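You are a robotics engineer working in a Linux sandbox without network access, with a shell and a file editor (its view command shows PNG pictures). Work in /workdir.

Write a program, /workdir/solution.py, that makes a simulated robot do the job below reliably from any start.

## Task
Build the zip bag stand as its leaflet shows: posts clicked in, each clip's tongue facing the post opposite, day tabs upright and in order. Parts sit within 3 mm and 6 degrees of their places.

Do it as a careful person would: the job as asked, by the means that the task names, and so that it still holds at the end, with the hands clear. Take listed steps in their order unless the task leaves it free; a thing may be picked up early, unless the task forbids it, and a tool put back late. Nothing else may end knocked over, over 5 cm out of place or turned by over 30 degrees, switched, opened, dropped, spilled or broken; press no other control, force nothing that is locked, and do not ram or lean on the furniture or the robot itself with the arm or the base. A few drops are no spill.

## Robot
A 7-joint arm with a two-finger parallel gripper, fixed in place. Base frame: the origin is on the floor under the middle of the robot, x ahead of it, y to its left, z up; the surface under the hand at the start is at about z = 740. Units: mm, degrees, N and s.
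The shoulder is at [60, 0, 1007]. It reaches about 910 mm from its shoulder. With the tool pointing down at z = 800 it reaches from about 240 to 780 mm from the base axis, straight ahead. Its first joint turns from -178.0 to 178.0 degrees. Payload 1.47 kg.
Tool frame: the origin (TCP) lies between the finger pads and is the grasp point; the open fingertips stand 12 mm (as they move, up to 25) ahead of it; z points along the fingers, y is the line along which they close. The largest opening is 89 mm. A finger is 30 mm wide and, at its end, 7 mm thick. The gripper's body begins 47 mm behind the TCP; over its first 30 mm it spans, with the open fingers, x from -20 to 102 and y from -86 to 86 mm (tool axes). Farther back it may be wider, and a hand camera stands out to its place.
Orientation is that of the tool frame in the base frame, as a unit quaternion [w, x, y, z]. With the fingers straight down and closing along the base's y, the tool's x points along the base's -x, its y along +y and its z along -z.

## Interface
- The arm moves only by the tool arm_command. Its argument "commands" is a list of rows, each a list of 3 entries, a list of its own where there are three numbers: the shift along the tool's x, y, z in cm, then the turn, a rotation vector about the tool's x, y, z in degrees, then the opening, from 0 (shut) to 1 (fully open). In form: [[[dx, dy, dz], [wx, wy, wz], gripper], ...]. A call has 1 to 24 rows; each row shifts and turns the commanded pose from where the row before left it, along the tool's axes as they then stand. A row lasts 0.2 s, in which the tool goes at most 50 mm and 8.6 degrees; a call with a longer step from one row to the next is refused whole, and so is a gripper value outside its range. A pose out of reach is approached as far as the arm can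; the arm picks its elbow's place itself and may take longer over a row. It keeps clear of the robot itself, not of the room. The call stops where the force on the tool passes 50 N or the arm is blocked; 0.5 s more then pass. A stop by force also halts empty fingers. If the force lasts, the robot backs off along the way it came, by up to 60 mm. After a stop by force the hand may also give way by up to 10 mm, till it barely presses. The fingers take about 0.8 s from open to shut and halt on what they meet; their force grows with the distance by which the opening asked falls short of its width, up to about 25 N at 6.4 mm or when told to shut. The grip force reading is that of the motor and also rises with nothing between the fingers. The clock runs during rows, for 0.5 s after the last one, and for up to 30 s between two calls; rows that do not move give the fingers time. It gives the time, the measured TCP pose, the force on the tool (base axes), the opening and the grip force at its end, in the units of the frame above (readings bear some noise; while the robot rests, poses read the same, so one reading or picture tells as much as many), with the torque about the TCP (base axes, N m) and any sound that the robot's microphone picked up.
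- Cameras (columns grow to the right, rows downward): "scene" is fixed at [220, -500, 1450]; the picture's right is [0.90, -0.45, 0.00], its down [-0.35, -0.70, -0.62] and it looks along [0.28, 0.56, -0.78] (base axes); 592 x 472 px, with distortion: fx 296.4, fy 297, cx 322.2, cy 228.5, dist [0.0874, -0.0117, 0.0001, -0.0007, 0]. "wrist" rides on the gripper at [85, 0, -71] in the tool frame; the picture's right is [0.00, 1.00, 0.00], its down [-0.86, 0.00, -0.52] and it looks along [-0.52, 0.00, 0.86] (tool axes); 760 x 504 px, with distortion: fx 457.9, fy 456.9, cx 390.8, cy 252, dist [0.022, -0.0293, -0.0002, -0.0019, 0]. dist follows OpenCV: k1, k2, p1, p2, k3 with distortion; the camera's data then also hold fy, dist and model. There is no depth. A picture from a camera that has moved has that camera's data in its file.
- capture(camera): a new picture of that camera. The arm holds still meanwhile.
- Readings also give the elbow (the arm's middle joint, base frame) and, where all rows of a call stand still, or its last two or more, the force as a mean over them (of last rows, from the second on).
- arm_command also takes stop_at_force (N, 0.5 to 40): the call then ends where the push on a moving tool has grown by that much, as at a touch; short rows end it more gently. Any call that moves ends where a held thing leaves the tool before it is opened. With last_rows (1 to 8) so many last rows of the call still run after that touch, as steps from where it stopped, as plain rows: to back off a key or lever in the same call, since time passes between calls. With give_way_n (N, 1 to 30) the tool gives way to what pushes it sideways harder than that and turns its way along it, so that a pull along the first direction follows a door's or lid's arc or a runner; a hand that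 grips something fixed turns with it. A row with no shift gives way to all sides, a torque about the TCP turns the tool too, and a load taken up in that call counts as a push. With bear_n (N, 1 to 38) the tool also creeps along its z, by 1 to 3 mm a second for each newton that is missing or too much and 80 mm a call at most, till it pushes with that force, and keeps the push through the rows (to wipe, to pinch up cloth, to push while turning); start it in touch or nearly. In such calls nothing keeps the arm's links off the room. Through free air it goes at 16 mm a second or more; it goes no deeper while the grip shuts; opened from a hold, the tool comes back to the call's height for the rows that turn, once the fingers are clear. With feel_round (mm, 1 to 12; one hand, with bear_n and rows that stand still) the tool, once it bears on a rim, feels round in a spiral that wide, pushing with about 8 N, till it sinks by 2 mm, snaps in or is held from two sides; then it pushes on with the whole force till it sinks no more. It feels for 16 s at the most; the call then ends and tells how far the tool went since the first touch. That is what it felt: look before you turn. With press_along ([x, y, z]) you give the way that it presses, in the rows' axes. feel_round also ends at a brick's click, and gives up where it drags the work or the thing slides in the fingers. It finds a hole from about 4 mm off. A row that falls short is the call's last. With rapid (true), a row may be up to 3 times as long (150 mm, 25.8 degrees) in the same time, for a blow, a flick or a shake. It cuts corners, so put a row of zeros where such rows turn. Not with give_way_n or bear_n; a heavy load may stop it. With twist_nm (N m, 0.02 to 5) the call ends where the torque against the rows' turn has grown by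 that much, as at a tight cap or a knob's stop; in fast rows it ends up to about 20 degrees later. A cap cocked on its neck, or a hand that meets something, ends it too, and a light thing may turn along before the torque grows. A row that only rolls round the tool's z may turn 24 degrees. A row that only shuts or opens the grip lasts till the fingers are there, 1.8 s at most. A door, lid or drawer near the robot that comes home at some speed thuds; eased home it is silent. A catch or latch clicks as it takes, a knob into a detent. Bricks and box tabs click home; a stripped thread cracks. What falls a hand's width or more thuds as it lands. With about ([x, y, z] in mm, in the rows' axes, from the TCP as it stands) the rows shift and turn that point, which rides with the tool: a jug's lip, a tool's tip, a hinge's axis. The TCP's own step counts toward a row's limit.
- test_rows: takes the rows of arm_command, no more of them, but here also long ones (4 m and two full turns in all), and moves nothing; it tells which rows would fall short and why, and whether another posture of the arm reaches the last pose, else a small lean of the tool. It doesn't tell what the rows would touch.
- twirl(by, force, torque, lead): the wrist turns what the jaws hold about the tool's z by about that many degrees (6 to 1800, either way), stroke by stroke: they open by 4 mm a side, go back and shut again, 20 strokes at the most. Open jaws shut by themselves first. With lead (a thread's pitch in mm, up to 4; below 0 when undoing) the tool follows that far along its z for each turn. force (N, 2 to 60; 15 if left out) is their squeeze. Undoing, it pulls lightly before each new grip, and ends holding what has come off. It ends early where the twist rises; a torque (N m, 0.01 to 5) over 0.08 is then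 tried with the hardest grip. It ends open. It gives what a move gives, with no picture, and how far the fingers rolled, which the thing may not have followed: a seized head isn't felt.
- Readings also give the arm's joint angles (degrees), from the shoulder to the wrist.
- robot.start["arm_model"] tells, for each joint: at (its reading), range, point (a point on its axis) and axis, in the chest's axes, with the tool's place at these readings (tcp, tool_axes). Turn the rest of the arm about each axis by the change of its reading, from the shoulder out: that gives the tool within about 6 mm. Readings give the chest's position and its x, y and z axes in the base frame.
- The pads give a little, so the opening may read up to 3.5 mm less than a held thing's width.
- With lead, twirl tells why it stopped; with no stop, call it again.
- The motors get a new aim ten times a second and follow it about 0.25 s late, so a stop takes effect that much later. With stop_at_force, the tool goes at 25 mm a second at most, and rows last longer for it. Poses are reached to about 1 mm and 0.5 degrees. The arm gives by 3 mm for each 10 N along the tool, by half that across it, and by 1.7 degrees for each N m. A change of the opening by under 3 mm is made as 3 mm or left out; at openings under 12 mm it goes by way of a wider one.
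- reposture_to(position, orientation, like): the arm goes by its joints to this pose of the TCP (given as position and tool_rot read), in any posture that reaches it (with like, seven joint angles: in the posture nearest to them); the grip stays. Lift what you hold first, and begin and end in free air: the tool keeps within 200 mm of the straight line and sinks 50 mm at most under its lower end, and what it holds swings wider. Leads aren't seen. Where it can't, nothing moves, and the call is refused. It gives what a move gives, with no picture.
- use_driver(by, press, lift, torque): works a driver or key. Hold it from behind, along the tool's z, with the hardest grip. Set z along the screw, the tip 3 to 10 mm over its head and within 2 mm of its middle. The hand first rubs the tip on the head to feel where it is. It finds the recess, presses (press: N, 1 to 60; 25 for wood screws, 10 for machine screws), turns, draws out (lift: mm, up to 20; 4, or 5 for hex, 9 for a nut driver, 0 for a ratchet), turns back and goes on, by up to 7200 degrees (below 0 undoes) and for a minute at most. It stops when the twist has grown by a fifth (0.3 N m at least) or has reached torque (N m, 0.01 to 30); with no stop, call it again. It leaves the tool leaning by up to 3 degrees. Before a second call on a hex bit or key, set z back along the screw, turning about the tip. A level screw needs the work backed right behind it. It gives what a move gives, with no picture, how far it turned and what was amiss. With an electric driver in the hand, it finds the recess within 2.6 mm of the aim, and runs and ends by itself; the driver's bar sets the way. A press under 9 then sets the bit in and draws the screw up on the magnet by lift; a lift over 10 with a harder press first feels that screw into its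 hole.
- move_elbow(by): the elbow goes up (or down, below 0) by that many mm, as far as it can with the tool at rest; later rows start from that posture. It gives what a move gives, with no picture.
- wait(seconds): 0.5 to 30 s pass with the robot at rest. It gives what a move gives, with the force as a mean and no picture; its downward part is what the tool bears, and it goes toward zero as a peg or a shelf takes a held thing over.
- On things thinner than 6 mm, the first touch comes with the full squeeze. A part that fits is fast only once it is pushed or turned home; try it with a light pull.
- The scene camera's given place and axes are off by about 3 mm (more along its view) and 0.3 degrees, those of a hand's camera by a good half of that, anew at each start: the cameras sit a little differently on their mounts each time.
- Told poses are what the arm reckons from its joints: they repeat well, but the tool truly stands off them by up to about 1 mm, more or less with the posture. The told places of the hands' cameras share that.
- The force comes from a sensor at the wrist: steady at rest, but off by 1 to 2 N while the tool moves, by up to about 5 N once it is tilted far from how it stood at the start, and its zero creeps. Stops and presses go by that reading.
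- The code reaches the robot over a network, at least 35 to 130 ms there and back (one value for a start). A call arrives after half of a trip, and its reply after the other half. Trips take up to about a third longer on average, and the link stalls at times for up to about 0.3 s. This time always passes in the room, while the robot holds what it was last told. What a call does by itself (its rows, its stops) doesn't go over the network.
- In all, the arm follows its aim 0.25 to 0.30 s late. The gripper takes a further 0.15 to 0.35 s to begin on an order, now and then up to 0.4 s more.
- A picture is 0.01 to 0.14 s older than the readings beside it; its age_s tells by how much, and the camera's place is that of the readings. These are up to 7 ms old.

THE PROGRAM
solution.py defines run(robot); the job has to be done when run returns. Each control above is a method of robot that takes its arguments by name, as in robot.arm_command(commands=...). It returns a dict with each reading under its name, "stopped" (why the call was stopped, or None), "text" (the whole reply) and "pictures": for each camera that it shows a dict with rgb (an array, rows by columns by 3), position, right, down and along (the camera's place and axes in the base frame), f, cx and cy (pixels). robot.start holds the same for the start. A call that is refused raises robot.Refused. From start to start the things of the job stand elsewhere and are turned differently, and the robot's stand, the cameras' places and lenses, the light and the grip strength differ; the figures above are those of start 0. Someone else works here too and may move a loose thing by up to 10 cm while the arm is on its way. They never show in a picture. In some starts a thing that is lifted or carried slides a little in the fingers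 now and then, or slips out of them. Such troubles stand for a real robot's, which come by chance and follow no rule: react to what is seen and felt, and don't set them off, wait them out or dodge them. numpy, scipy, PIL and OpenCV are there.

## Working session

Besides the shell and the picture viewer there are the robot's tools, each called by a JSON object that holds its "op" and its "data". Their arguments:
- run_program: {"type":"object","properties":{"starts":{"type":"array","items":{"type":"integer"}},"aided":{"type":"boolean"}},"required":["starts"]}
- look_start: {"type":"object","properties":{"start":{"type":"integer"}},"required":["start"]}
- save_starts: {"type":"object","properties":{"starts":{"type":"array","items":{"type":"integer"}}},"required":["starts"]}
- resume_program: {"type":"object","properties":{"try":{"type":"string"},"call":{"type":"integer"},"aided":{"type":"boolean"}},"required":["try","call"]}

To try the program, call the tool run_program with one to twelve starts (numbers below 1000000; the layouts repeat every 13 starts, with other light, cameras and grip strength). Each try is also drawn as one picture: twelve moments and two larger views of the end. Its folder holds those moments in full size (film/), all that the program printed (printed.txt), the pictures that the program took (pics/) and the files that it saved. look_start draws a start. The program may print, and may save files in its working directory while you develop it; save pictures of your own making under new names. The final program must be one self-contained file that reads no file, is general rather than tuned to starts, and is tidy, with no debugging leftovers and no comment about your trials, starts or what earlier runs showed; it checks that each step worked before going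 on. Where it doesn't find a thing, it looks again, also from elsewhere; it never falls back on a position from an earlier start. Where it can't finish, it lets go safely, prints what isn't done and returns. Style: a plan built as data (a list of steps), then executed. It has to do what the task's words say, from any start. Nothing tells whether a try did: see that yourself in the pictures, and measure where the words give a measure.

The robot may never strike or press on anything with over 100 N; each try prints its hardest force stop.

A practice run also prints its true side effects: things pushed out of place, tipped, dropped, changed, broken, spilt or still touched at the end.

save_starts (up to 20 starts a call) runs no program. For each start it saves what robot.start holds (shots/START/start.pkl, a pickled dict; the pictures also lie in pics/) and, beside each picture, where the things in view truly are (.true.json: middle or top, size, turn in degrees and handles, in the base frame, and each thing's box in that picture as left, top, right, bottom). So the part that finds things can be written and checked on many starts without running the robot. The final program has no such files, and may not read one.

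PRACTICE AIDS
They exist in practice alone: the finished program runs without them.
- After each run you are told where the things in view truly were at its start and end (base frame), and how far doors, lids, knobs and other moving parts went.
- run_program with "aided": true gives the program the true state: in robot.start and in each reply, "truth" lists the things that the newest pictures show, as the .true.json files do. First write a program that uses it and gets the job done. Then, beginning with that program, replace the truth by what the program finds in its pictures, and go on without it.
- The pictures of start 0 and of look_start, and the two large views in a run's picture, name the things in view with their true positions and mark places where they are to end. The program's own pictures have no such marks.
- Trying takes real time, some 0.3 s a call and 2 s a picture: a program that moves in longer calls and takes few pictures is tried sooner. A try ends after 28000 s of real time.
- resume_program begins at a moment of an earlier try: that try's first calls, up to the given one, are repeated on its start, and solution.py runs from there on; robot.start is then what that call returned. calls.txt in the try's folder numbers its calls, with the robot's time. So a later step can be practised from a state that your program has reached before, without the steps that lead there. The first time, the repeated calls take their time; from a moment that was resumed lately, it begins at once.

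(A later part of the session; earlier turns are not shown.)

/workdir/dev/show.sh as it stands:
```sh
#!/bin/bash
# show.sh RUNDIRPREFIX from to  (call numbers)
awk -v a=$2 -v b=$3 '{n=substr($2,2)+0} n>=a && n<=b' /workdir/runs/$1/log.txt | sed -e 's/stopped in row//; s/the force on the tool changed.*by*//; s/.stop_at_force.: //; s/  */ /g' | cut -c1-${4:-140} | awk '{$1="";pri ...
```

{"op": "run_program", "data": {"starts": [1,2,4,7,8,9], "aided": true}}

```text
start 1: the program ran to its end; ended at 1286 s after 691 calls; force stops 0; side effects: none; picture: runs/013_start1/film.png
truly, at the start (base frame, mm): grey rail middle [721.0, -43.0, 747.0], turned -89.0 degrees; grey rail middle [775.0, -50.0, 747.0], turned -90.0 degrees; green bag clip middle [749.0, -286.0, 753.0], turned -45.0 degrees; green bag clip middle [663.0, -352.0, 753.0], turned -98.0 degrees; green bag clip middle [565.0, -270.0, 753.0], turned -177.0 degrees; green bag clip middle [672.0, -261.0, 753.0], turned -24.0 degrees; green bag clip middle [542.0, -343.0, 753.0], turned 155.0 degrees; yellow day tab middle [725.0, 192.0, 769.0], turned -92.0 degrees; red day tab middle [763.0, 190.0, 769.0], turned -92.0 degrees; blue day tab middle [687.0, 193.0, 769.0], turned -92.0 degrees; white post middle [470.0, 284.0, 749.0], turned -77.0 degrees; white post middle [674.0, 271.0, 749.0], turned 62.0 degrees; white post middle [829.0, 283.0, 749.0], turned 7.0 degrees; white post middle [396.0, 33.0, 749.0], turned 132.0 degrees; white post middle [357.0, 205.0, 749.0], turned -114.0 degrees; white post middle [570.0, 297.0, 805.0], turned -59.0 degrees
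truly, at the end (base frame, mm): grey rail middle [653.0, -49.0, 821.0], turned -90.0 degrees; grey rail middle [558.0, -50.0, 821.0], turned -90.0 degrees; green bag clip middle [561.0, -164.0, 880.0], turned 90.0 degrees; green bag clip middle [561.0, -50.0, 880.0], turned 89.0 degrees; green bag clip middle [561.0, 65.0, 880.0], turned 90.0 degrees; green bag clip middle [650.0, 66.0, 880.0], turned -90.0 degrees; green bag clip middle [650.0, -50.0, 880.0], turned -90.0 degrees; green bag clip middle [649.0, -165.0, 880.0], turned -90.0 degrees; yellow day tab middle [525.0, 66.0, 781.0], turned -90.0 degrees; red day tab middle [525.0, -49.0, 781.0], turned -91.0 degrees; blue day tab middle [525.0, -164.0, 781.0], turned -90.0 degrees; white post middle [653.0, -165.0, 823.0], turned 90.0 degrees; white post middle [557.0, 65.0, 823.0], turned 90.0 degrees; white post middle [557.0, -165.0, 823.0], turned 90.0 degrees; white post middle [557.0, -50.0, 823.0], turned 89.0 degrees; white post middle [653.0, -50.0, 823.0], turned 90.0 degrees
After 5 parts: there is no clear way
After 5 parts: there is no clear way
After 5 parts: there is no clear way
After 5 parts: there is no clear way
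After 5 parts: there is no clear way
After 5 parts: there is no clear way
After 5 parts: there is no clear way
After 5 parts: there is no clear way
After 5 parts: the post did not stay where it was laid
After 5 parts: the arm finds no way there
After 6 parts: the rail slipped out
After 8 parts: the clip lies otherwise than it seemed
After 13 parts: the fingers did not close squarely on the clip
The stand is built.

start 2: the program ran to its end; ended at 896 s after 518 calls; force stops 0; side effects: none; picture: runs/013_start2/film.png
truly, at the start (base frame, mm): grey rail middle [720.0, -252.0, 747.0], turned -85.0 degrees; grey rail middle [775.0, -250.0, 747.0], turned -90.0 degrees; green bag clip middle [517.0, -569.0, 753.0], turned 101.0 degrees; green bag clip middle [517.0, -510.0, 753.0], turned 69.0 degrees; green bag clip middle [609.0, -581.0, 753.0], turned -68.0 degrees; green bag clip middle [589.0, -503.0, 753.0], turned -90.0 degrees; green bag clip middle [465.0, -449.0, 753.0], turned 99.0 degrees; green bag clip middle [378.0, -547.0, 753.0], turned 83.0 degrees; yellow day tab middle [735.0, -5.0, 769.0], turned -90.0 degrees; red day tab middle [773.0, -5.0, 769.0], turned -90.0 degrees; blue day tab middle [697.0, -5.0, 769.0], turned -90.0 degrees; white post middle [636.0, 89.0, 749.0], turned 49.0 degrees; white post middle [376.0, -20.0, 749.0], turned -130.0 degrees; white post middle [842.0, 32.0, 749.0], turned -17.0 degrees; white post middle [376.0, -230.0, 749.0], turned -129.0 degrees; white post middle [713.0, 65.0, 749.0], turned -126.0 degrees
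truly, at the end (base frame, mm): grey rail middle [653.0, -250.0, 821.0], turned -90.0 degrees; grey rail middle [557.0, -249.0, 821.0], turned -90.0 degrees; green bag clip middle [561.0, -250.0, 880.0], turned 90.0 degrees; green bag clip middle [648.0, -135.0, 880.0], turned -90.0 degrees; green bag clip middle [364.0, 0.0, 753.0], turned -180.0 degrees; green bag clip middle [649.0, -250.0, 880.0], turned -90.0 degrees; green bag clip middle [560.0, -135.0, 880.0], turned 90.0 degrees; green bag clip middle [649.0, -364.0, 880.0], turned -91.0 degrees; yellow day tab middle [734.0, -5.0, 769.0], turned -90.0 degrees; red day tab middle [772.0, -5.0, 769.0], turned -90.0 degrees; blue day tab middle [696.0, -5.0, 769.0], turned -90.0 degrees; white post middle [557.0, -250.0, 823.0], turned 90.0 degrees; white post middle [653.0, -249.0, 823.0], turned 90.0 degrees; white post middle [556.0, -135.0, 823.0], turned 90.0 degrees; white post middle [653.0, -364.0, 823.0], turned 89.0 degrees; white post middle [557.0, -365.0, 823.0], turned 90.0 degrees
After 13 parts: there is no clear way
After 13 parts: there is no clear way
After 13 parts: there is no clear way
After 13 parts: there is no clear way
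After 13 parts: there is no clear way
After 13 parts: there is no clear way
After 13 parts: there is no clear way
After 13 parts: there is no clear way
After 13 parts: there is no clear way
After 13 parts: there is no clear way
After 13 parts: there is no clear way
After 13 parts: there is no clear way
Not done: front right clip, MON tab, TUE tab, WED tab, the last check

start 4: the program ran to its end; ended at 534 s after 379 calls; force stops 0; side effects: none; picture: runs/013_start4/film.png
truly, at the start (base frame, mm): grey rail middle [703.0, -163.0, 747.0], turned -91.0 degrees; grey rail middle [771.0, -155.0, 747.0], turned -92.0 degrees; green bag clip middle [492.0, -463.0, 753.0], turned 156.0 degrees; green bag clip middle [572.0, -459.0, 753.0], turned -143.0 degrees; green bag clip middle [655.0, -381.0, 753.0], turned -129.0 degrees; green bag clip middle [461.0, -287.0, 753.0], turned -81.0 degrees; green bag clip middle [582.0, -376.0, 753.0], turned 77.0 degrees; green bag clip middle [734.0, -398.0, 753.0], turned -156.0 degrees; yellow day tab middle [735.0, 95.0, 769.0], turned -90.0 degrees; red day tab middle [773.0, 95.0, 769.0], turned -90.0 degrees; blue day tab middle [697.0, 95.0, 769.0], turned -90.0 degrees; white post middle [817.0, 176.0, 749.0], turned -86.0 degrees; white post middle [439.0, 108.0, 749.0], turned -56.0 degrees; white post middle [740.0, 21.0, 749.0], turned -92.0 degrees; white post middle [883.0, 50.0, 749.0], turned -119.0 degrees; white post middle [605.0, 185.0, 749.0], turned 72.0 degrees
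truly, at the end (base frame, mm): grey rail middle [713.0, -181.0, 747.0], turned -92.0 degrees; grey rail middle [771.0, -155.0, 747.0], turned -92.0 degrees; green bag clip middle [492.0, -463.0, 753.0], turned 156.0 degrees; green bag clip middle [572.0, -459.0, 753.0], turned -143.0 degrees; green bag clip middle [655.0, -381.0, 753.0], turned -129.0 degrees; green bag clip middle [461.0, -287.0, 753.0], turned -81.0 degrees; green bag clip middle [582.0, -376.0, 753.0], turned 77.0 degrees; green bag clip middle [734.0, -398.0, 753.0], turned -156.0 degrees; yellow day tab middle [735.0, 95.0, 769.0], turned -90.0 degrees; red day tab middle [773.0, 95.0, 769.0], turned -90.0 degrees; blue day tab middle [697.0, 95.0, 769.0], turned -90.0 degrees; white post middle [406.0, -65.0, 778.0], turned -178.0 degrees; white post middle [392.0, 5.0, 827.0], turned -94.0 degrees; white post middle [749.0, 13.0, 749.0], turned -92.0 degrees; white post middle [883.0, 50.0, 749.0], turned -119.0 degrees; white post middle [605.0, 185.0, 749.0], turned 72.0 degrees
After 1 parts: the part did not find its seat
After 1 parts: the base is not where it was seen
After 1 parts: the base is not where it was seen
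After 1 parts: the base is not where it was seen
After 1 parts: the grip does not suit the seat
After 1 parts: the post did not stay where it was laid
After 1 parts: the base is not where it was seen
After 1 parts: the base is not where it was seen
After 1 parts: the base is not where it was seen
After 1 parts: the base is not where it was seen
After 1 parts: the base is not where it was seen
After 1 parts: the base is not where it was seen
On withdrawing: the post did not stay where it was laid
Not done: back middle post, back right post, front left post, front middle post, front right post, back rail, front rail, back left clip, back middle clip, back right clip, front left clip, front middle clip, front right clip, MON tab, TUE tab, WED tab, the last check

start 7: the program ran to its end; ended at 1270 s after 802 calls; force stops 0; side effects: none; picture: runs/013_start7/film.png
truly, at the start (base frame, mm): grey rail middle [715.0, -77.0, 747.0], turned -89.0 degrees; grey rail middle [770.0, -38.0, 747.0], turned -92.0 degrees; green bag clip middle [366.0, -98.0, 753.0], turned 116.0 degrees; green bag clip middle [439.0, -132.0, 753.0], turned 65.0 degrees; green bag clip middle [606.0, -326.0, 753.0], turned 52.0 degrees; green bag clip middle [456.0, -364.0, 753.0], turned -18.0 degrees; green bag clip middle [674.0, -367.0, 753.0], turned 68.0 degrees; green bag clip middle [730.0, -254.0, 753.0], turned -5.0 degrees; yellow day tab middle [735.0, 195.0, 769.0], turned -90.0 degrees; red day tab middle [773.0, 195.0, 769.0], turned -90.0 degrees; blue day tab middle [697.0, 195.0, 769.0], turned -90.0 degrees; white post middle [412.0, 226.0, 749.0], turned -3.0 degrees; white post middle [400.0, 67.0, 749.0], turned -99.0 degrees; white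 post middle [719.0, 285.0, 749.0], turned -95.0 degrees; white post middle [565.0, 292.0, 749.0], turned -110.0 degrees; white post middle [703.0, 117.0, 805.0], turned 63.0 degrees
truly, at the end (base frame, mm): grey rail middle [654.0, -49.0, 821.0], turned -90.0 degrees; grey rail middle [557.0, -49.0, 821.0], turned -90.0 degrees; green bag clip middle [650.0, 65.0, 880.0], turned -90.0 degrees; green bag clip middle [649.0, -50.0, 880.0], turned -91.0 degrees; green bag clip middle [561.0, 65.0, 880.0], turned 90.0 degrees; green bag clip middle [649.0, -165.0, 880.0], turned -90.0 degrees; green bag clip middle [561.0, -165.0, 880.0], turned 90.0 degrees; green bag clip middle [561.0, -50.0, 880.0], turned 90.0 degrees; yellow day tab middle [523.0, 65.0, 781.0], turned -90.0 degrees; red day tab middle [772.0, 195.0, 769.0], turned -90.0 degrees; blue day tab middle [696.0, 195.0, 769.0], turned -90.0 degrees; white post middle [653.0, -50.0, 823.0], turned 90.0 degrees; white post middle [557.0, 65.0, 823.0], turned 90.0 degrees; white post middle [653.0, -165.0, 823.0], turned 90.0 degrees; white post middle [557.0, -50.0, 823.0], turned 91.0 degrees; white post middle [653.0, 65.0, 823.0], turned 90.0 degrees
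After 3 parts: the arm finds no way there
After 10 parts: there is no clear way
After 10 parts: the grip does not suit the seat
After 14 parts: not in its seat: MON tab
After 14 parts: the MON tab is not where it was seen
After 14 parts: the MON tab is not where it was seen
After 14 parts: no MON tab can be taken
After 14 parts: no MON tab can be taken
After 14 parts: no MON tab can be taken
Not done: MON tab, TUE tab, WED tab, the last check

start 8: the program ran to its end; ended at 354 s after 353 calls; force stops 0; side effects: bs post5 is still touched; picture: runs/013_start8/film.png
truly, at the start (base frame, mm): grey rail middle [721.0, -131.0, 747.0], turned -87.0 degrees; grey rail middle [773.0, -122.0, 747.0], turned -90.0 degrees; green bag clip middle [376.0, -119.0, 753.0], turned 16.0 degrees; green bag clip middle [450.0, -254.0, 753.0], turned 116.0 degrees; green bag clip middle [400.0, -434.0, 753.0], turned 55.0 degrees; green bag clip middle [550.0, -411.0, 753.0], turned 166.0 degrees; green bag clip middle [470.0, -489.0, 753.0], turned -142.0 degrees; green bag clip middle [686.0, -368.0, 753.0], turned 29.0 degrees; yellow day tab middle [742.0, 87.0, 769.0], turned -90.0 degrees; red day tab middle [780.0, 87.0, 769.0], turned -90.0 degrees; blue day tab middle [704.0, 87.0, 769.0], turned -90.0 degrees; white post middle [732.0, 162.0, 749.0], turned -149.0 degrees; white post middle [667.0, 182.0, 749.0], turned 39.0 degrees; white post middle [600.0, 202.0, 750.0], turned 51.0 degrees; white post middle [451.0, -143.0, 749.0], turned 163.0 degrees; white post middle [329.0, -1.0, 749.0], turned 31.0 degrees
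truly, at the end (base frame, mm): grey rail middle [721.0, -131.0, 747.0], turned -87.0 degrees; grey rail middle [773.0, -122.0, 747.0], turned -90.0 degrees; green bag clip middle [376.0, -119.0, 753.0], turned 16.0 degrees; green bag clip middle [450.0, -254.0, 753.0], turned 116.0 degrees; green bag clip middle [400.0, -434.0, 753.0], turned 55.0 degrees; green bag clip middle [550.0, -411.0, 753.0], turned 166.0 degrees; green bag clip middle [470.0, -489.0, 753.0], turned -142.0 degrees; green bag clip middle [686.0, -368.0, 753.0], turned 29.0 degrees; yellow day tab middle [742.0, 87.0, 769.0], turned -90.0 degrees; red day tab middle [780.0, 87.0, 769.0], turned -90.0 degrees; blue day tab middle [704.0, 87.0, 769.0], turned -90.0 degrees; white post middle [732.0, 162.0, 749.0], turned -149.0 degrees; white post middle [667.0, 182.0, 749.0], turned 40.0 degrees; white post middle [653.0, -265.0, 823.0], turned 90.0 degrees; white post middle [653.0, -150.0, 823.0], turned 90.0 degrees; white post middle [653.0, -35.0, 823.0], turned 90.0 degrees
After 2 parts: the held thing left the tool; the commanded pose is now the measured one
After 2 parts: the post slipped out
After 3 parts: the arm finds no way there
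After 3 parts: the arm finds no way there
After 3 parts: the arm finds no way there
After 3 parts: the arm finds no way there
After 3 parts: the arm finds no way there
After 3 parts: the arm finds no way there
After 3 parts: the arm finds no way there
After 3 parts: the arm finds no way there
After 3 parts: the arm finds no way there
After 3 parts: the arm finds no way there
After 3 parts: the arm finds no way there
After 3 parts: the arm finds no way there
On withdrawing: the arm finds no way there
Not done: front left post, front middle post, front right post, back rail, front rail, back left clip, back middle clip, back right clip, front left clip, front middle clip, front right clip, MON tab, TUE tab, WED tab, the last check

start 9: the program ran to its end; ended at 1276 s after 861 calls; force stops 0; side effects: bs clip5 is still touched; picture: runs/013_start9/film.png
truly, at the start (base frame, mm): grey rail middle [720.0, -150.0, 747.0], turned -90.0 degrees; grey rail middle [788.0, -123.0, 747.0], turned -90.0 degrees; green bag clip middle [426.0, -319.0, 753.0], turned -23.0 degrees; green bag clip middle [417.0, -244.0, 753.0], turned 165.0 degrees; green bag clip middle [609.0, -418.0, 753.0], turned 96.0 degrees; green bag clip middle [692.0, -473.0, 753.0], turned 113.0 degrees; green bag clip middle [774.0, -389.0, 753.0], turned 164.0 degrees; green bag clip middle [451.0, -482.0, 753.0], turned -85.0 degrees; yellow day tab middle [735.0, 95.0, 769.0], turned -90.0 degrees; red day tab middle [773.0, 95.0, 769.0], turned -90.0 degrees; blue day tab middle [697.0, 95.0, 769.0], turned -90.0 degrees; white post middle [387.0, 44.0, 749.0], turned 7.0 degrees; white post middle [424.0, 86.0, 749.0], turned -9.0 degrees; white post middle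 [407.0, -151.0, 749.0], turned 118.0 degrees; white post middle [654.0, 177.0, 751.0], turned -155.0 degrees; white post middle [527.0, 183.0, 750.0], turned -105.0 degrees
truly, at the end (base frame, mm): grey rail middle [654.0, -148.0, 821.0], turned -90.0 degrees; grey rail middle [556.0, -149.0, 821.0], turned -90.0 degrees; green bag clip middle [649.0, -149.0, 880.0], turned -89.0 degrees; green bag clip middle [649.0, -34.0, 880.0], turned -89.0 degrees; green bag clip middle [650.0, -263.0, 880.0], turned -90.0 degrees; green bag clip middle [560.0, -34.0, 880.0], turned 90.0 degrees; green bag clip middle [774.0, -389.0, 753.0], turned 164.0 degrees; green bag clip middle [467.0, -5.0, 1388.0], turned -97.0 degrees; yellow day tab middle [735.0, 95.0, 769.0], turned -90.0 degrees; red day tab middle [773.0, 95.0, 769.0], turned -90.0 degrees; blue day tab middle [697.0, 95.0, 769.0], turned -90.0 degrees; white post middle [652.0, -34.0, 823.0], turned 91.0 degrees; white post middle [653.0, -149.0, 823.0], turned 91.0 degrees; white post middle [654.0, -264.0, 823.0], turned 90.0 degrees; white post middle [557.0, -149.0, 823.0], turned 91.0 degrees; white post middle [556.0, -34.0, 823.0], turned 91.0 degrees
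After 3 parts: the post slipped out
After 8 parts: the part did not find its seat
After 8 parts: the part did not find its seat
After 8 parts: the arm was blocked; the commanded pose is now the measured one
After 8 parts: the arm was blocked (forearm on the robot's body); the commanded pose is now the measured one
After 8 parts: the arm was blocked (forearm on the robot's body); the commanded pose is now the measured one
After 8 parts: the arm was blocked (forearm on the robot's body); the commanded pose is now the measured one
After 8 parts: the arm was blocked (forearm on the robot's body); the commanded pose is now the measured one
After 8 parts: the arm was blocked (arm near the robot's body); the commanded pose is now the measured one
After 8 parts: the arm was blocked (arm near the robot's body); the commanded pose is now the measured one
After 8 parts: the arm was blocked (forearm on the robot's body); the commanded pose is now the measured one
After 10 parts: the fingers did not close squarely on the clip
After 11 parts: the held thing left the tool; the commanded pose is now the measured one
After 11 parts: the clip slipped out
After 11 parts: the part or the base has shifted
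After 11 parts: the part or the base has shifted
After 11 parts: the part or the base has shifted
After 11 parts: the part or the base has shifted
After 11 parts: the part did not find its seat
After 11 parts: the part did not find its seat
After 11 parts: the clip did not stay where it was laid
After 11 parts: the part or the base has shifted
After 12 parts: the arm finds no way there
After 12 parts: the arm finds no way there
After 12 parts: the arm finds no way there
After 12 parts: the arm finds no way there
After 12 parts: the arm finds no way there
After 12 parts: the arm finds no way there
After 12 parts: the arm finds no way there
After 12 parts: the arm finds no way there
After 12 parts: the arm finds no way there
After 12 parts: the arm finds no way there
After 12 parts: the arm finds no way there
After 12 parts: the arm finds no way there
On withdrawing: the arm finds no way there
Not done: front middle clip, front right clip, MON tab, TUE tab, WED tab, the last check
```

```bash
cd /workdir; cat >> dev/x_log.py <<'EOF'
_print=print
def print(*a,**k):
    if k or 'one' in str(a[0])[:8] or 'built' in str(a[0]): _print(str(a[0])[:60],*a[1:],**k) if not k else _print(*a,**k)
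EOF
dev/show.sh 013_start4 86 175 | grep -v "grip ->" | head -64
```

```text
 c88 survey -> {} err [-0.0, -0.02, -0.0, -0.03, 0.01, -0.01, -0.0, -0.87, -0.36, -2.54, -0.04, 0.08, -0.08] base [ 593.3 -150. 740. ]
 c88 do ======== back left post cpu 26 rss 353
 c88 choose -> direct at [451. -21. 749.] cost 2.7 tilt 47/45 open 36/22
 c88 pick
 c91 recognise -> pic 43 post sup 0.68 d[-0.23, 0.09, -0.01] r[0.0, -0.0, 0.0]
 c93 glide -> short [-0.5 0.1 0.4] F[-0.2 0.6 0. ] w35.9 {4}
 c94 glide -> short [-0.1 -0.1 0.2] F[0.1 0.5 0.2] w35.9 {4}
 c95 lift
 c96 glide -> short [-0.6 -0.6 0.3] F[ 0. 0.5 -0.3] w22.1 {10}
 c97 seat
 c97 line_up
 c100 glide -> short [0.7 0.2 0.9] F[-0.1 0.2 -0.3] w22.1 {4}
 c101 locate_base -> sup 0.82 d[-0.4, -0.09, 0.22] r[-0.0, -0.0, 0.2]
 c102 glide -> short [-0.6 -0.2 -0.7] F[-0.2 -0.1 -0.5] w22.1 {4}
 c103 glide -> short [-0.8 -0.1 -0.5] F[-0.4 0.1 -0.2] w22.1 {5}
 c104 glide -> short [ -2.1 -0.6 -19.1] F[-0.1 0.5 -0.1] w22.1 {24} STOP 15: snap
 c104 release
 c107 glide -> short [-2.4 -0.4 0.6] F[-0.1 -0.1 -0.2] w32.0 {8}
 c109 glide -> short [-0.1 -1.4 0.2] F[-0.3 -0.2 -0.1] w32.0 {8}
 c109 is_seated -> back left post True sup 0.91 d[0.99, -0.21, 0.41] r[-0.1, 0.5, -0.1]
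 c109 do ======== back middle post cpu 29 rss 353
 c109 choose -> direct at [439. 108. 749.] cost 3.3 tilt 62/30 open 36/22
 c109 pick
 c115 recognise -> pic 47 post sup 0.84 d[-0.51, -0.49, 0.0] r[0.0, 0.0, -0.0]
 c117 glide -> short [-0.4 0.1 0.1] F[-0.2 -0.3 -0.2] w35.9 {4}
 c118 glide -> short [-0.3 0. 0.6] F[-0.3 -0.1 0.1] w35.9 {4}
 c119 lift
 c120 glide -> short [1. 0.6 0.7] F[-0.2 -0.4 -0.3] w22.1 {10}
 c121 seat
 c121 line_up
 c126 glide -> short [-0.2 0.1 -0.2] F[-0.2 0. -0.2] w22.1 {4}
 c127 locate_base -> sup 0.93 d[0.04, 0.47, 0.29] r[0.0, -0.0, -0.2]
 c128 glide -> short [-0.1 0.1 -0.2] F[-0.2 0. -0.4] w22.1 {4}
 c129 glide -> short [ 0.4 -0.5 -0.6] F[-0.5 -0.2 -0.3] w22.1 {5}
 c130 glide -> short [ -3.3 0. -18.5] F[-6.3 3.1 22.4] w22.1 {24} snap
 c132 glide -> short [ 0.4 -0.5 -0.7] F[ -1.2 0.1 -11.2] w22.1 {12}
 c132 !! seat SETBACK the part did not find its seat
 c132 recover
 c134 glide -> short [ 0.2 -0.9 -0.2] F[ -0.2 0. -12.8] w22.1 {12}
 c134 do ======== back middle post cpu 31 rss 353
 c134 seat
 c134 line_up
 c136 glide -> short [ 0.2 0.2 -25.6] F[ 0.7 -0.4 -9.7] w22.1 {4} STOP 12:
 c137 !! locate_base SETBACK the base is not where it was seen
 c137 recover
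 c139 glide -> short [-0.5 -0.1 1.3] F[ -0.6 -0.1 -12.4] w22.1 {12}
 c139 rescan [[428.0, -315.0], [758.0, 15.0]]
 c146 refused reposture_to [ -4. -18. 1. 131. 4. 36. -6.] it found no way there; nothing moved
 c147 refused reposture_to [-30. -19. 24. 130. 17. 37. -16.] it found no way there; nothing moved
 c159 rescan -> {'rail': 1, 'clip': 5}
 c159 do ======== back middle post cpu 34 rss 353
 c159 seat
 c159 line_up
 c161 glide -> short [ -1.3 1.5 -79.2] F[-1.2 0.9 -9. ] w22.1 {4} STOP 2:
 c162 !! locate_base SETBACK the base is not where it was seen
 c162 recover
 c164 glide -> short [-0.4 -2.5 0.5] F[ -0.2 0.7 -12.8] w22.1 {12}
 c164 rescan [[428.0, -315.0], [758.0, 15.0]]
```

View /workdir/runs/013_start4/film.png

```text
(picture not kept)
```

```bash
cd /workdir && for s in 1 2 7 8 9; do echo "== $s"; grep -E "SETBACK|refused|choose ->|blocked|FAILED" runs/013_start$s/log.txt | sed -e 's/  */ /g; s/it found no way there; nothing moved//; s/reposture_to//; s/SETBACK//' | cut -c1-110 | awk '{$1="";print}' | awk '/!!|refused|blocked/{if(prev!="")print prev; prev=""; print; next} {prev=$0}' | awk '{k=$0; sub(/^ *c[0-9]+/,"",k); if(!(k in S)){print}; S[k]=1}' | head -24; done
```

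```text
== 1
 c5 refused [-67. -45. 20. 144. 42. 64. -65.]
 c8 refused [-72. -74. 38. 147. 61. 82. -52.]
 c216 choose -> direct at [ 362. -181. 748.] cost 2.2 tilt 47/45 open 36/22
 c227 refused [ 56. -10. -53. 131. 139. -13. 37.]
 c242 choose -> direct at [830. 282. 749.] cost 8.1 tilt 32/60 open 76/22
 c243 !! pick there is no clear way
 c245 choose -> direct at [830. 282. 749.] cost 8.5 tilt 32/60 open 76/22
 c247 choose -> direct at [830. 282. 749.] cost 9.2 tilt 32/60 open 76/22
 c249 choose -> direct at [830. 282. 749.] cost 11.9 tilt 35/60 open 50/22
 c252 choose -> direct at [830. 282. 749.] cost 12.1 tilt 32/60 open 76/22
 c255 choose -> direct at [830. 282. 749.] cost 12.5 tilt 32/60 open 76/22
 c257 choose -> direct at [830. 282. 749.] cost 13.2 tilt 32/60 open 76/22
 c258 refused [ 108. 65. -143. 136. 69. 69. 131.]
 c262 choose -> RELAY at [830. 282. 749.] cost 10.3 tilt 47/47 open 68/22
 c265 choose -> RELAY at [830. 282. 749.] cost 10.1 tilt 35/32 open 56/22
 c287 !! lay_down the post did not stay where it was laid
 c296 choose -> direct at [ 361. -118. 749.] cost 2.4 tilt 47/45 open 36/22
 c309 refused [ -99. 13. 67. 122. -140. -19. -71.]
 c311 refused [ 80. -15. -111. 121. -146. -19. -65.]
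 c312 refused [-51. -20. 20. 132. -1. 26. 1.]
 c313 refused [-51. -21. 19. 124. 0. 36. -1.]
 c314 refused [-46. -19. 14. 131. -7. 26. 6.]
 c315 refused [-51. -20. 19. 111. 1. 47. -2.]
 c316 refused [-46. -35. 22. 122. 2. 51. 6.]
== 2
 c5 refused [-67. -45. 20. 144. 42. 64. -65.]
 c8 refused [-72. -74. 38. 147. 61. 82. -52.]
 c107 choose -> direct at [376. -19. 749.] cost 4.4 tilt 47/45 open 36/22
 c110 refused [126. 38. -76. 159. 140. -16. -48.]
 c121 refused [-87. 26. 64. 124. 6. 4. 140.]
 c122 refused [-78. 21. 57. 123. 32. 6. 120.]
 c123 refused [-18. 13. -7. 118. 69. 20. 95.]
 c124 refused [ 7. 15. -35. 117. 76. 26. 92.]
 c125 refused [ 42. -1. -56. 118. 43. -8. 78.]
 c126 refused [ 38. 2. -52. 116. 44. -3. 79.]
 c127 refused [ 28. 2. -42. 122. 42. -6. 81.]
 c128 refused [ 33. 4. -47. 113. 46. 2. 79.]
 c140 choose -> direct at [ 376. -229. 749.] cost 3.9 tilt 32/60 open 36/22
 c143 refused [-95. -44. 78. 163. 102. 28. -66.]
 c210 choose -> direct at [361. -82. 748.] cost 2.0 tilt 47/45 open 36/22
 c222 refused [-98. 35. 78. 109. 153. -25. -14.]
 c354 choose -> direct at [ 378. -547. 754.] cost 1.3 tilt 15/15 open 43/29
 c365 refused [-36. 35. 2. 68. 8. 65. 143.]
 c366 refused [-53. 37. 29. 68. -10. 65. 152.]
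 c425 choose -> direct at [ 609. -580. 753.] cost 6.1 tilt 15/15 open 41/27
 c434 refused [-44. 51. 4. 35. 8. 103. 50.]
 c435 refused [-53. 54. 32. 35. -13. 103. 57.]
 c436 refused [-35. 53. -23. 34. 29. 106. 44.]
 c438 refused [ 41. 10. -73. 31. -11. 85. -49.]
== 7
 c5 refused [-67. -45. 20. 144. 42. 64. -65.]
 c8 refused [-72. -74. 38. 147. 61. 82. -52.]
 c159 choose -> direct at [399. 68. 749.] cost 4.3 tilt 32/60 open 36/22
 c170 refused [ -6. -11. 13. 143. -155. 12. -18.]
 c171 refused [ 22. -12. -16. 144. -148. 14. -30.]
 c172 refused [ 17. -33. -11. 155. -127. 11. 37.]
 c173 refused [ -6. -41. -2. 153. -127. -9. 34.]
 c174 refused [ -15. -37. 14. 148. -119. -10. 36.]
 c175 refused [ 13. -35. -5. 155. -119. 11. 29.]
 c176 refused [ 8. -39. -3. 159. -119. 11. 27.]
 c177 refused [ -15. -45. -4. 141. -143. -27. 46.]
 c179 refused [ 12. -34. -12. 151. -129. 6. 35.]
 c180 refused [ -16. -36. 9. 142. -126. -12. 39.]
 c180 !! line_up the arm finds no way there
 c183 refused [ 11. -35. -12. 151. -130. 4. 35.]
 c184 refused [ -15. -36. 8. 141. -127. -13. 40.]
 c185 refused [ -10. -43. -2. 147. -133. -15. 39.]
 c186 refused [ 7. -37. -6. 150. -122. 4. 28.]
 c245 choose -> direct at [361. 178. 748.] cost 2.8 tilt 47/45 open 36/22
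 c258 refused [ -98. 14. 67. 123. -141. -18. -70.]
 c260 refused [ 82. -15. -112. 122. -146. -17. -65.]
 c366 choose -> direct at [ 456. -363. 754.] cost -0.0 tilt 0/0 open 43/29
 c367 !! pick there is no clear way
 c369 choose -> direct at [ 456. -363. 754.] cost 1.0 tilt 15/15 open 43/29
== 8
 c5 refused [-69. -46. 21. 144. 44. 65. -66.]
 c131 choose -> direct at [427. 105. 749.] cost 2.9 tilt 48/45 open 36/22
 c143 !! line_up the held thing left the tool; the commanded pose is now the measured one
 c143 !! recover the post slipped out
 c146 refused [-74. -72. 37. 147. 60. 81. -55.]
 c181 choose -> direct at [424. 99. 755.] cost 5.2 tilt 48/45 open 26/12
 c187 refused [-113. 57. 89. 168. -142. 24. 76.]
 c198 refused [-58. 16. 51. 111. -97. 21. 21.]
 c199 refused [-63. 12. 55. 113. -76. 16. 5.]
 c200 refused [-61. -2. 49. 124. -71. 6. 7.]
 c201 refused [-53. 15. 47. 107. -96. 24. 17.]
 c202 refused [-54. 6. 51. 118. -95. 25. 21.]
 c203 refused [-48. 12. 42. 117. -96. 20. 22.]
 c204 refused [-86. 19. 87. 108. -71. 29. -7.]
 c206 refused [-18. -18. 10. 134. -40. 13. -21.]
 c207 refused [ 14. 11. 3. 104. -43. 84. -61.]
 c208 refused [ 40. 11. -26. 105. -38. 81. -64.]
 c208 !! line_up the arm finds no way there
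 c211 refused [-53. 6. 33. 109. -22. 42. 41.]
 c212 refused [-46. 4. 26. 99. -17. 52. 36.]
 c213 refused [-44. -2. 25. 119. -18. 39. 42.]
 c214 refused [-50. 8. 29. 112. -28. 37. 49.]
 c215 refused [-50. 4. 28. 118. -27. 35. 48.]
 c216 refused [-60. -2. 41. 110. -53. 25. 37.]
== 9
 c5 refused [-67. -45. 20. 144. 43. 64. -65.]
 c170 choose -> direct at [526. 185. 750.] cost 2.8 tilt 48/45 open 36/22
 c179 !! lift the post slipped out
 c193 choose -> direct at [525. 184. 749.] cost 2.9 tilt 47/45 open 36/22
 c204 refused [ 32. -6. -30. 131. 154. -10. 25.]
 c321 choose -> direct at [ 418. -243. 754.] cost 0.7 tilt 15/15 open 43/29
 c345 !! seat the part did not find its seat
 c378 None the arm was blocked; the commanded pose is now the measured one
 c378 !! rescan the arm was blocked; the commanded pose is now the measured one
 c381 None the arm was blocked (forearm on the robot's body); the commanded pose is now the measured on
 c381 !! rescan the arm was blocked (forearm on the robot's body); the commanded pose is now the measur
 c393 None the arm was blocked (arm near the robot's body); the commanded pose is now the measured one
 c393 !! rescan the arm was blocked (arm near the robot's body); the commanded pose is now the measured
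 c410 refused [ 111. 52. -147. 143. 51. 65. -57.]
 c479 choose -> direct at [ 611. -416. 754.] cost 0.9 tilt 0/0 open 43/29
 c488 !! pick the fingers did not close squarely on the clip
 c533 choose -> direct at [ 453. -481. 754.] cost 2.4 tilt 30/30 open 43/29
 c543 refused [-44. 21. 20. 91. 6. 63. 54.]
 c544 refused [-46. 20. 22. 82. 5. 72. 56.]
 c545 refused [-44. 10. 21. 96. 9. 67. 55.]
 c546 refused [-43. 22. 21. 67. 4. 84. 58.]
 c547 !! line_up the held thing left the tool; the commanded pose is now the measured one
 c547 !! recover the clip slipped out
 c561 choose -> direct at [ 345. -378. 754.] cost -0.7 tilt 15/15 open 43/29
```

```bash
cd /workdir && dev/show.sh 013_start8 181 212 110 | grep -v "c20[0-7]"; python3 - <<'EOF'
import json,numpy as np
for s,pics in ((8,range(60,70)),):
    for l in open(f'/workdir/runs/013_start{s}/caps.jsonl'):
        d=json.loads(l)
        if d['pic'] in pics: print(d['pic'],np.round(d['joints']),d['width'])
EOF
sed -n 185,200p runs/013_start8/calls.txt; dev/show.sh 013_start9 375 396 150; dev/show.sh 013_start9 600 2000 110 | grep -B8 -A6 -m1 "no way there; nothing" | head -5;  dev/show.sh 013_start9 690 2000 110 | grep -v refused | head -20; tail -1 runs/013_start9/caps.jsonl | cut -c1-100
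```

```text
 c181 glide -> short [ 0.9 0.4 -0.6] F[ 0.2 -0.1 -0.7] w32.0 {8}
 c181 is_seated -> back right post True sup 0.92 d[1.21, -0.17, 0.11] r[-0.1, 0.4, 0.1]
 c181 do ======== front left post cpu 39 rss 343
 c181 choose -> direct at [424. 99. 755.] cost 5.2 tilt 48/45 open 26/12
 c181 pick
 c182 grip -> 26.0: 26.1 F[ 0.3 0.1 -0.6]
 c187 refused reposture_to [-113. 57. 89. 168. -142. 24. 76.] it found no way there; nothing moved
 c190 recognise -> pic 63 post sup 0.82 d[0.01, -0.25, -0.02] r[0.0, -0.0, -0.1]
 c192 glide -> short [ 2. 0.5 -0.1] F[-0.2 0.3 -0.6] w26.1 {4}
 c193 glide -> short [ 2.2 0.5 -0.3] F[-0.1 0.2 -0.6] w26.1 {4}
 c194 grip -> 0.0: 11.9 F[-0.1 0.1 -0.6]
 c194 lift
 c195 glide -> short [ 1.8 0.6 -0.5] F[ 0.1 -0.2 -0.9] w11.9 {10}
 c196 measure_grip -> pic 64 sup 0.90 d[0.18, 0.38, 2.2] r[-0.0, -0.6, 0.1]
 c196 seat
 c196 line_up
 c198 refused reposture_to [-58. 16. 51. 111. -97. 21. 21.] it found no way there; nothing moved
 c199 refused reposture_to [-63. 12. 55. 113. -76. 16. 5.] it found no way there; nothing moved
 c208 refused reposture_to [ 40. 11. -26. 105. -38. 81. -64.] it found no way there; nothing moved
 c208 !! line_up SETBACK the arm finds no way there
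 c208 recover
 c210 glide -> short [ 0.3 0.5 -0.2] F[ 0.1 -0.1 -0.9] w11.9 {12}
 c210 do ======== front left post cpu 41 rss 343
 c210 seat
 c210 line_up
 c211 refused reposture_to [-53. 6. 33. 109. -22. 42. 41.] it found no way there; nothing moved
 c212 refused reposture_to [-46. 4. 26. 99. -17. 52. 36.] it found no way there; nothing moved
60 [   8.   47.    4.   70.   20.   83. -136.] 22.1
61 [-20.  23.  -9. 116. 115.  28.  48.] 22.1
62 [-20.  23.  -9. 116. 118.  29.  46.] 32.0
63 [-113.   47.   95.  166. -149.   19.   93.] 26.1
64 [-114.   46.   96.  166. -150.   18.   93.] 11.9
185 294.4 s reposture_to
186 295.5 s reposture_to
187 295.6 s capture
188 296.7 s arm_command
189 301.7 s arm_command
190 303.2 s arm_command
191 304.4 s arm_command
192 308.0 s arm_command
193 308.0 s capture
194 310.4 s reposture_to
195 313.5 s reposture_to
196 314.7 s arm_command
197 315.5 s arm_command
198 318.0 s arm_command
199 318.7 s arm_command
200 321.1 s arm_command
 c378 reposture_to None the arm was blocked; the commanded pose is now the measured one
 c378 !! rescan SETBACK the arm was blocked; the commanded pose is now the measured one
 c378 recover
 c380 glide -> short [0.1 0.1 0.6] F[ 3.2 0.3 -1.5] w0.0 {12}
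 c380 rescan [[196.0, 72.0], [526.0, 402.0]]
 c381 reposture_to None the arm was blocked (forearm on the robot's body); the commanded pose is now the measured one
 c381 !! rescan SETBACK the arm was blocked (forearm on the robot's body); the commanded pose is now the measured one
 c381 recover
 c383 glide -> short [-0.1 0.1 -0.4] F[ 3.2 0.1 -1.4] w0.0 {12}
 c383 rescan [[196.0, 72.0], [526.0, 402.0]]
 c384 reposture_to None the arm was blocked (forearm on the robot's body); the commanded pose is now the measured one
 c384 !! rescan SETBACK the arm was blocked (forearm on the robot's body); the commanded pose is now the measured one
 c384 recover
 c386 glide -> short [-0.4 0.2 0.6] F[ 3.3 0.2 -1.4] w0.0 {12}
 c386 rescan [[196.0, 72.0], [526.0, 402.0]]
 c387 reposture_to None the arm was blocked (forearm on the robot's body); the commanded pose is now the measured one
 c387 !! rescan SETBACK the arm was blocked (forearm on the robot's body); the commanded pose is now the measured one
 c387 recover
 c389 glide -> short [-0.1 0.2 0.3] F[ 3.3 0.3 -1.4] w0.0 {12}
 c389 rescan [[196.0, 72.0], [526.0, 402.0]]
 c390 reposture_to None the arm was blocked (forearm on the robot's body); the commanded pose is now the measured one
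 c390 !! rescan SETBACK the arm was blocked (forearm on the robot's body); the commanded pose is now the measured one
 c390 recover
 c392 glide -> short [0.3 0.2 0.2] F[ 3.5 0.1 -1.5] w0.0 {12}
 c392 rescan [[196.0, 72.0], [526.0, 402.0]]
 c393 reposture_to None the arm was blocked (arm near the robot's body); the commanded pose is now the measured one
 c393 !! rescan SETBACK the arm was blocked (arm near the robot's body); the commanded pose is now the measured one
 c393 recover
 c395 glide -> short [-0.1 -0.3 0.2] F[ 3.2 0.1 -1.5] w0.0 {12}
 c395 rescan [[195.0, 72.0], [525.0, 402.0]]
 c396 reposture_to None the arm was blocked (arm near the robot's body); the commanded pose is now the measured one
 c396 !! rescan SETBACK the arm was blocked (arm near the robot's body); the commanded pose is now the measured one
 c396 recover
 c697 glide -> short [ 0.9 -0.6 0.1] F[ 0.1 -0.1 -0.9] w43.2 {4}
 c698 glide -> short [ 0.7 -0.2 0. ] F[ 0.1 -0.1 -0.8] w43.2 {4}
 c699 grip -> 0.0: 28.9 F[ 0.3 -0.2 -0.8]
 c699 lift
 c700 glide -> short [ 1.1 -0.6 0.8] F[ 0. 0. -1.1] w28.9 {10}
 c690 glide -> short [-0.3 -0.9 0.7] F[-0.9 1.1 -0.2] w37.1 {8}
 c692 glide -> short [ 0.6 -0.4 -0.7] F[-0.7 1. -0.3] w37.1 {8}
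 c692 is_seated -> front left clip True sup 0.78 d[0.37, -0.08, -0.33] r[0.4, 0.0, -0.3]
 c692 do ======== front middle clip cpu 103 rss 349
 c692 choose -> direct at [366. 219. 754.] cost 3.2 tilt 45/45 open 43/29
 c692 pick
 c693 grip -> 42.7: 43.2 F[-0.7 1. -0.1]
 c695 recognise -> pic 163 clip sup 0.92 d[0.17, 0.34, -0.01] r[-0.0, 0.0, 0.3]
 c697 glide -> short [ 0.9 -0.6 0.1] F[ 0.1 -0.1 -0.9] w43.2 {4}
 c698 glide -> short [ 0.7 -0.2 0. ] F[ 0.1 -0.1 -0.8] w43.2 {4}
 c699 grip -> 0.0: 28.9 F[ 0.3 -0.2 -0.8]
 c699 lift
 c700 glide -> short [ 1.1 -0.6 0.8] F[ 0. 0. -1.1] w28.9 {10}
 c701 measure_grip -> pic 164 sup 0.93 d[0.93, -0.15, 0.65] r[-0.0, 0.4, 0.0]
 c701 seat
 c701 line_up
 c712 !! line_up SETBACK the arm finds no way there
 c712 recover
 c714 glide -> short [-0. -0. 0.1] F[ 0. -0.4 -1.2] w28.9 {12}
 c714 do ======== front middle clip cpu 106 rss 349
{"pic": 164, "joints": [20.2, -14.7, 25.9, 162.0, -94.2, 25.1, 134.5], "width": 28.9, "truth": [{"na
```

```bash
cd /workdir && python3 - <<'EOF'
import cv2,numpy as np,glob
ims=[]
for s in (8,9):
    im=cv2.imread(f'/workdir/runs/013_start{s}/film.png'); ims.append(im[600:1000,60:580])
ims.append(cv2.imread('/workdir/runs/013_start2/film.png')[600:1000,60:580])
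cv2.imwrite('/workdir/tmp/a.png',np.hstack(ims))
EOF
```

```text
(no output)
```

View /workdir/tmp/a.png

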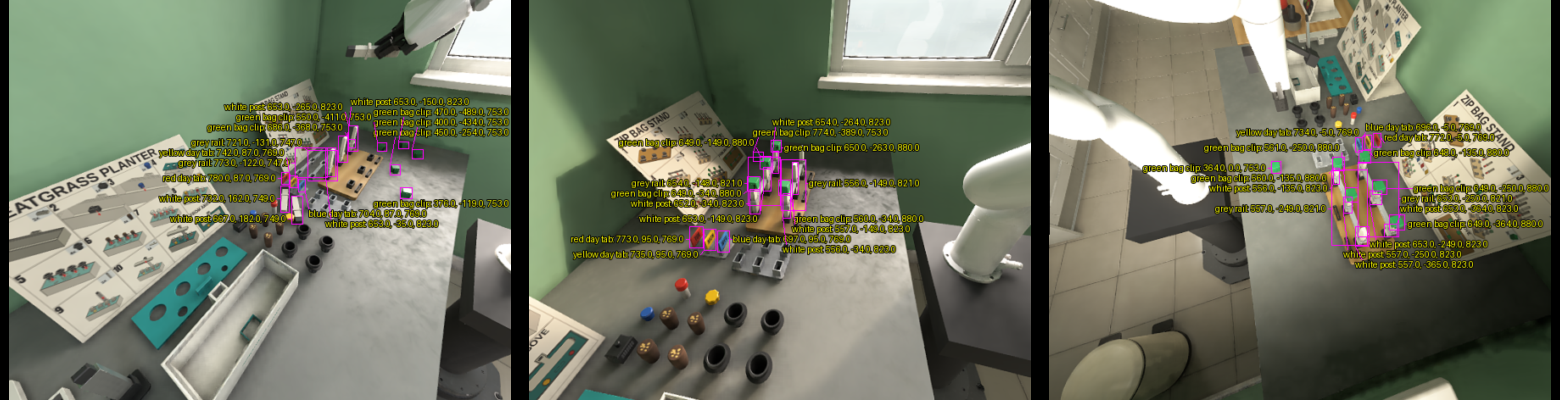

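```bash
cd /workdir; ls; wc -l src/*
```

```text
dev
pics
runs
shots
solution.py
src
start0
tmp
  211 src/10_geometry.py
   39 src/20_hand.py
  324 src/30_vision.py
  193 src/40_world.py
  283 src/50_arm.py
  124 src/60_grasp.py
  444 src/70_build.py
 1618 total
```

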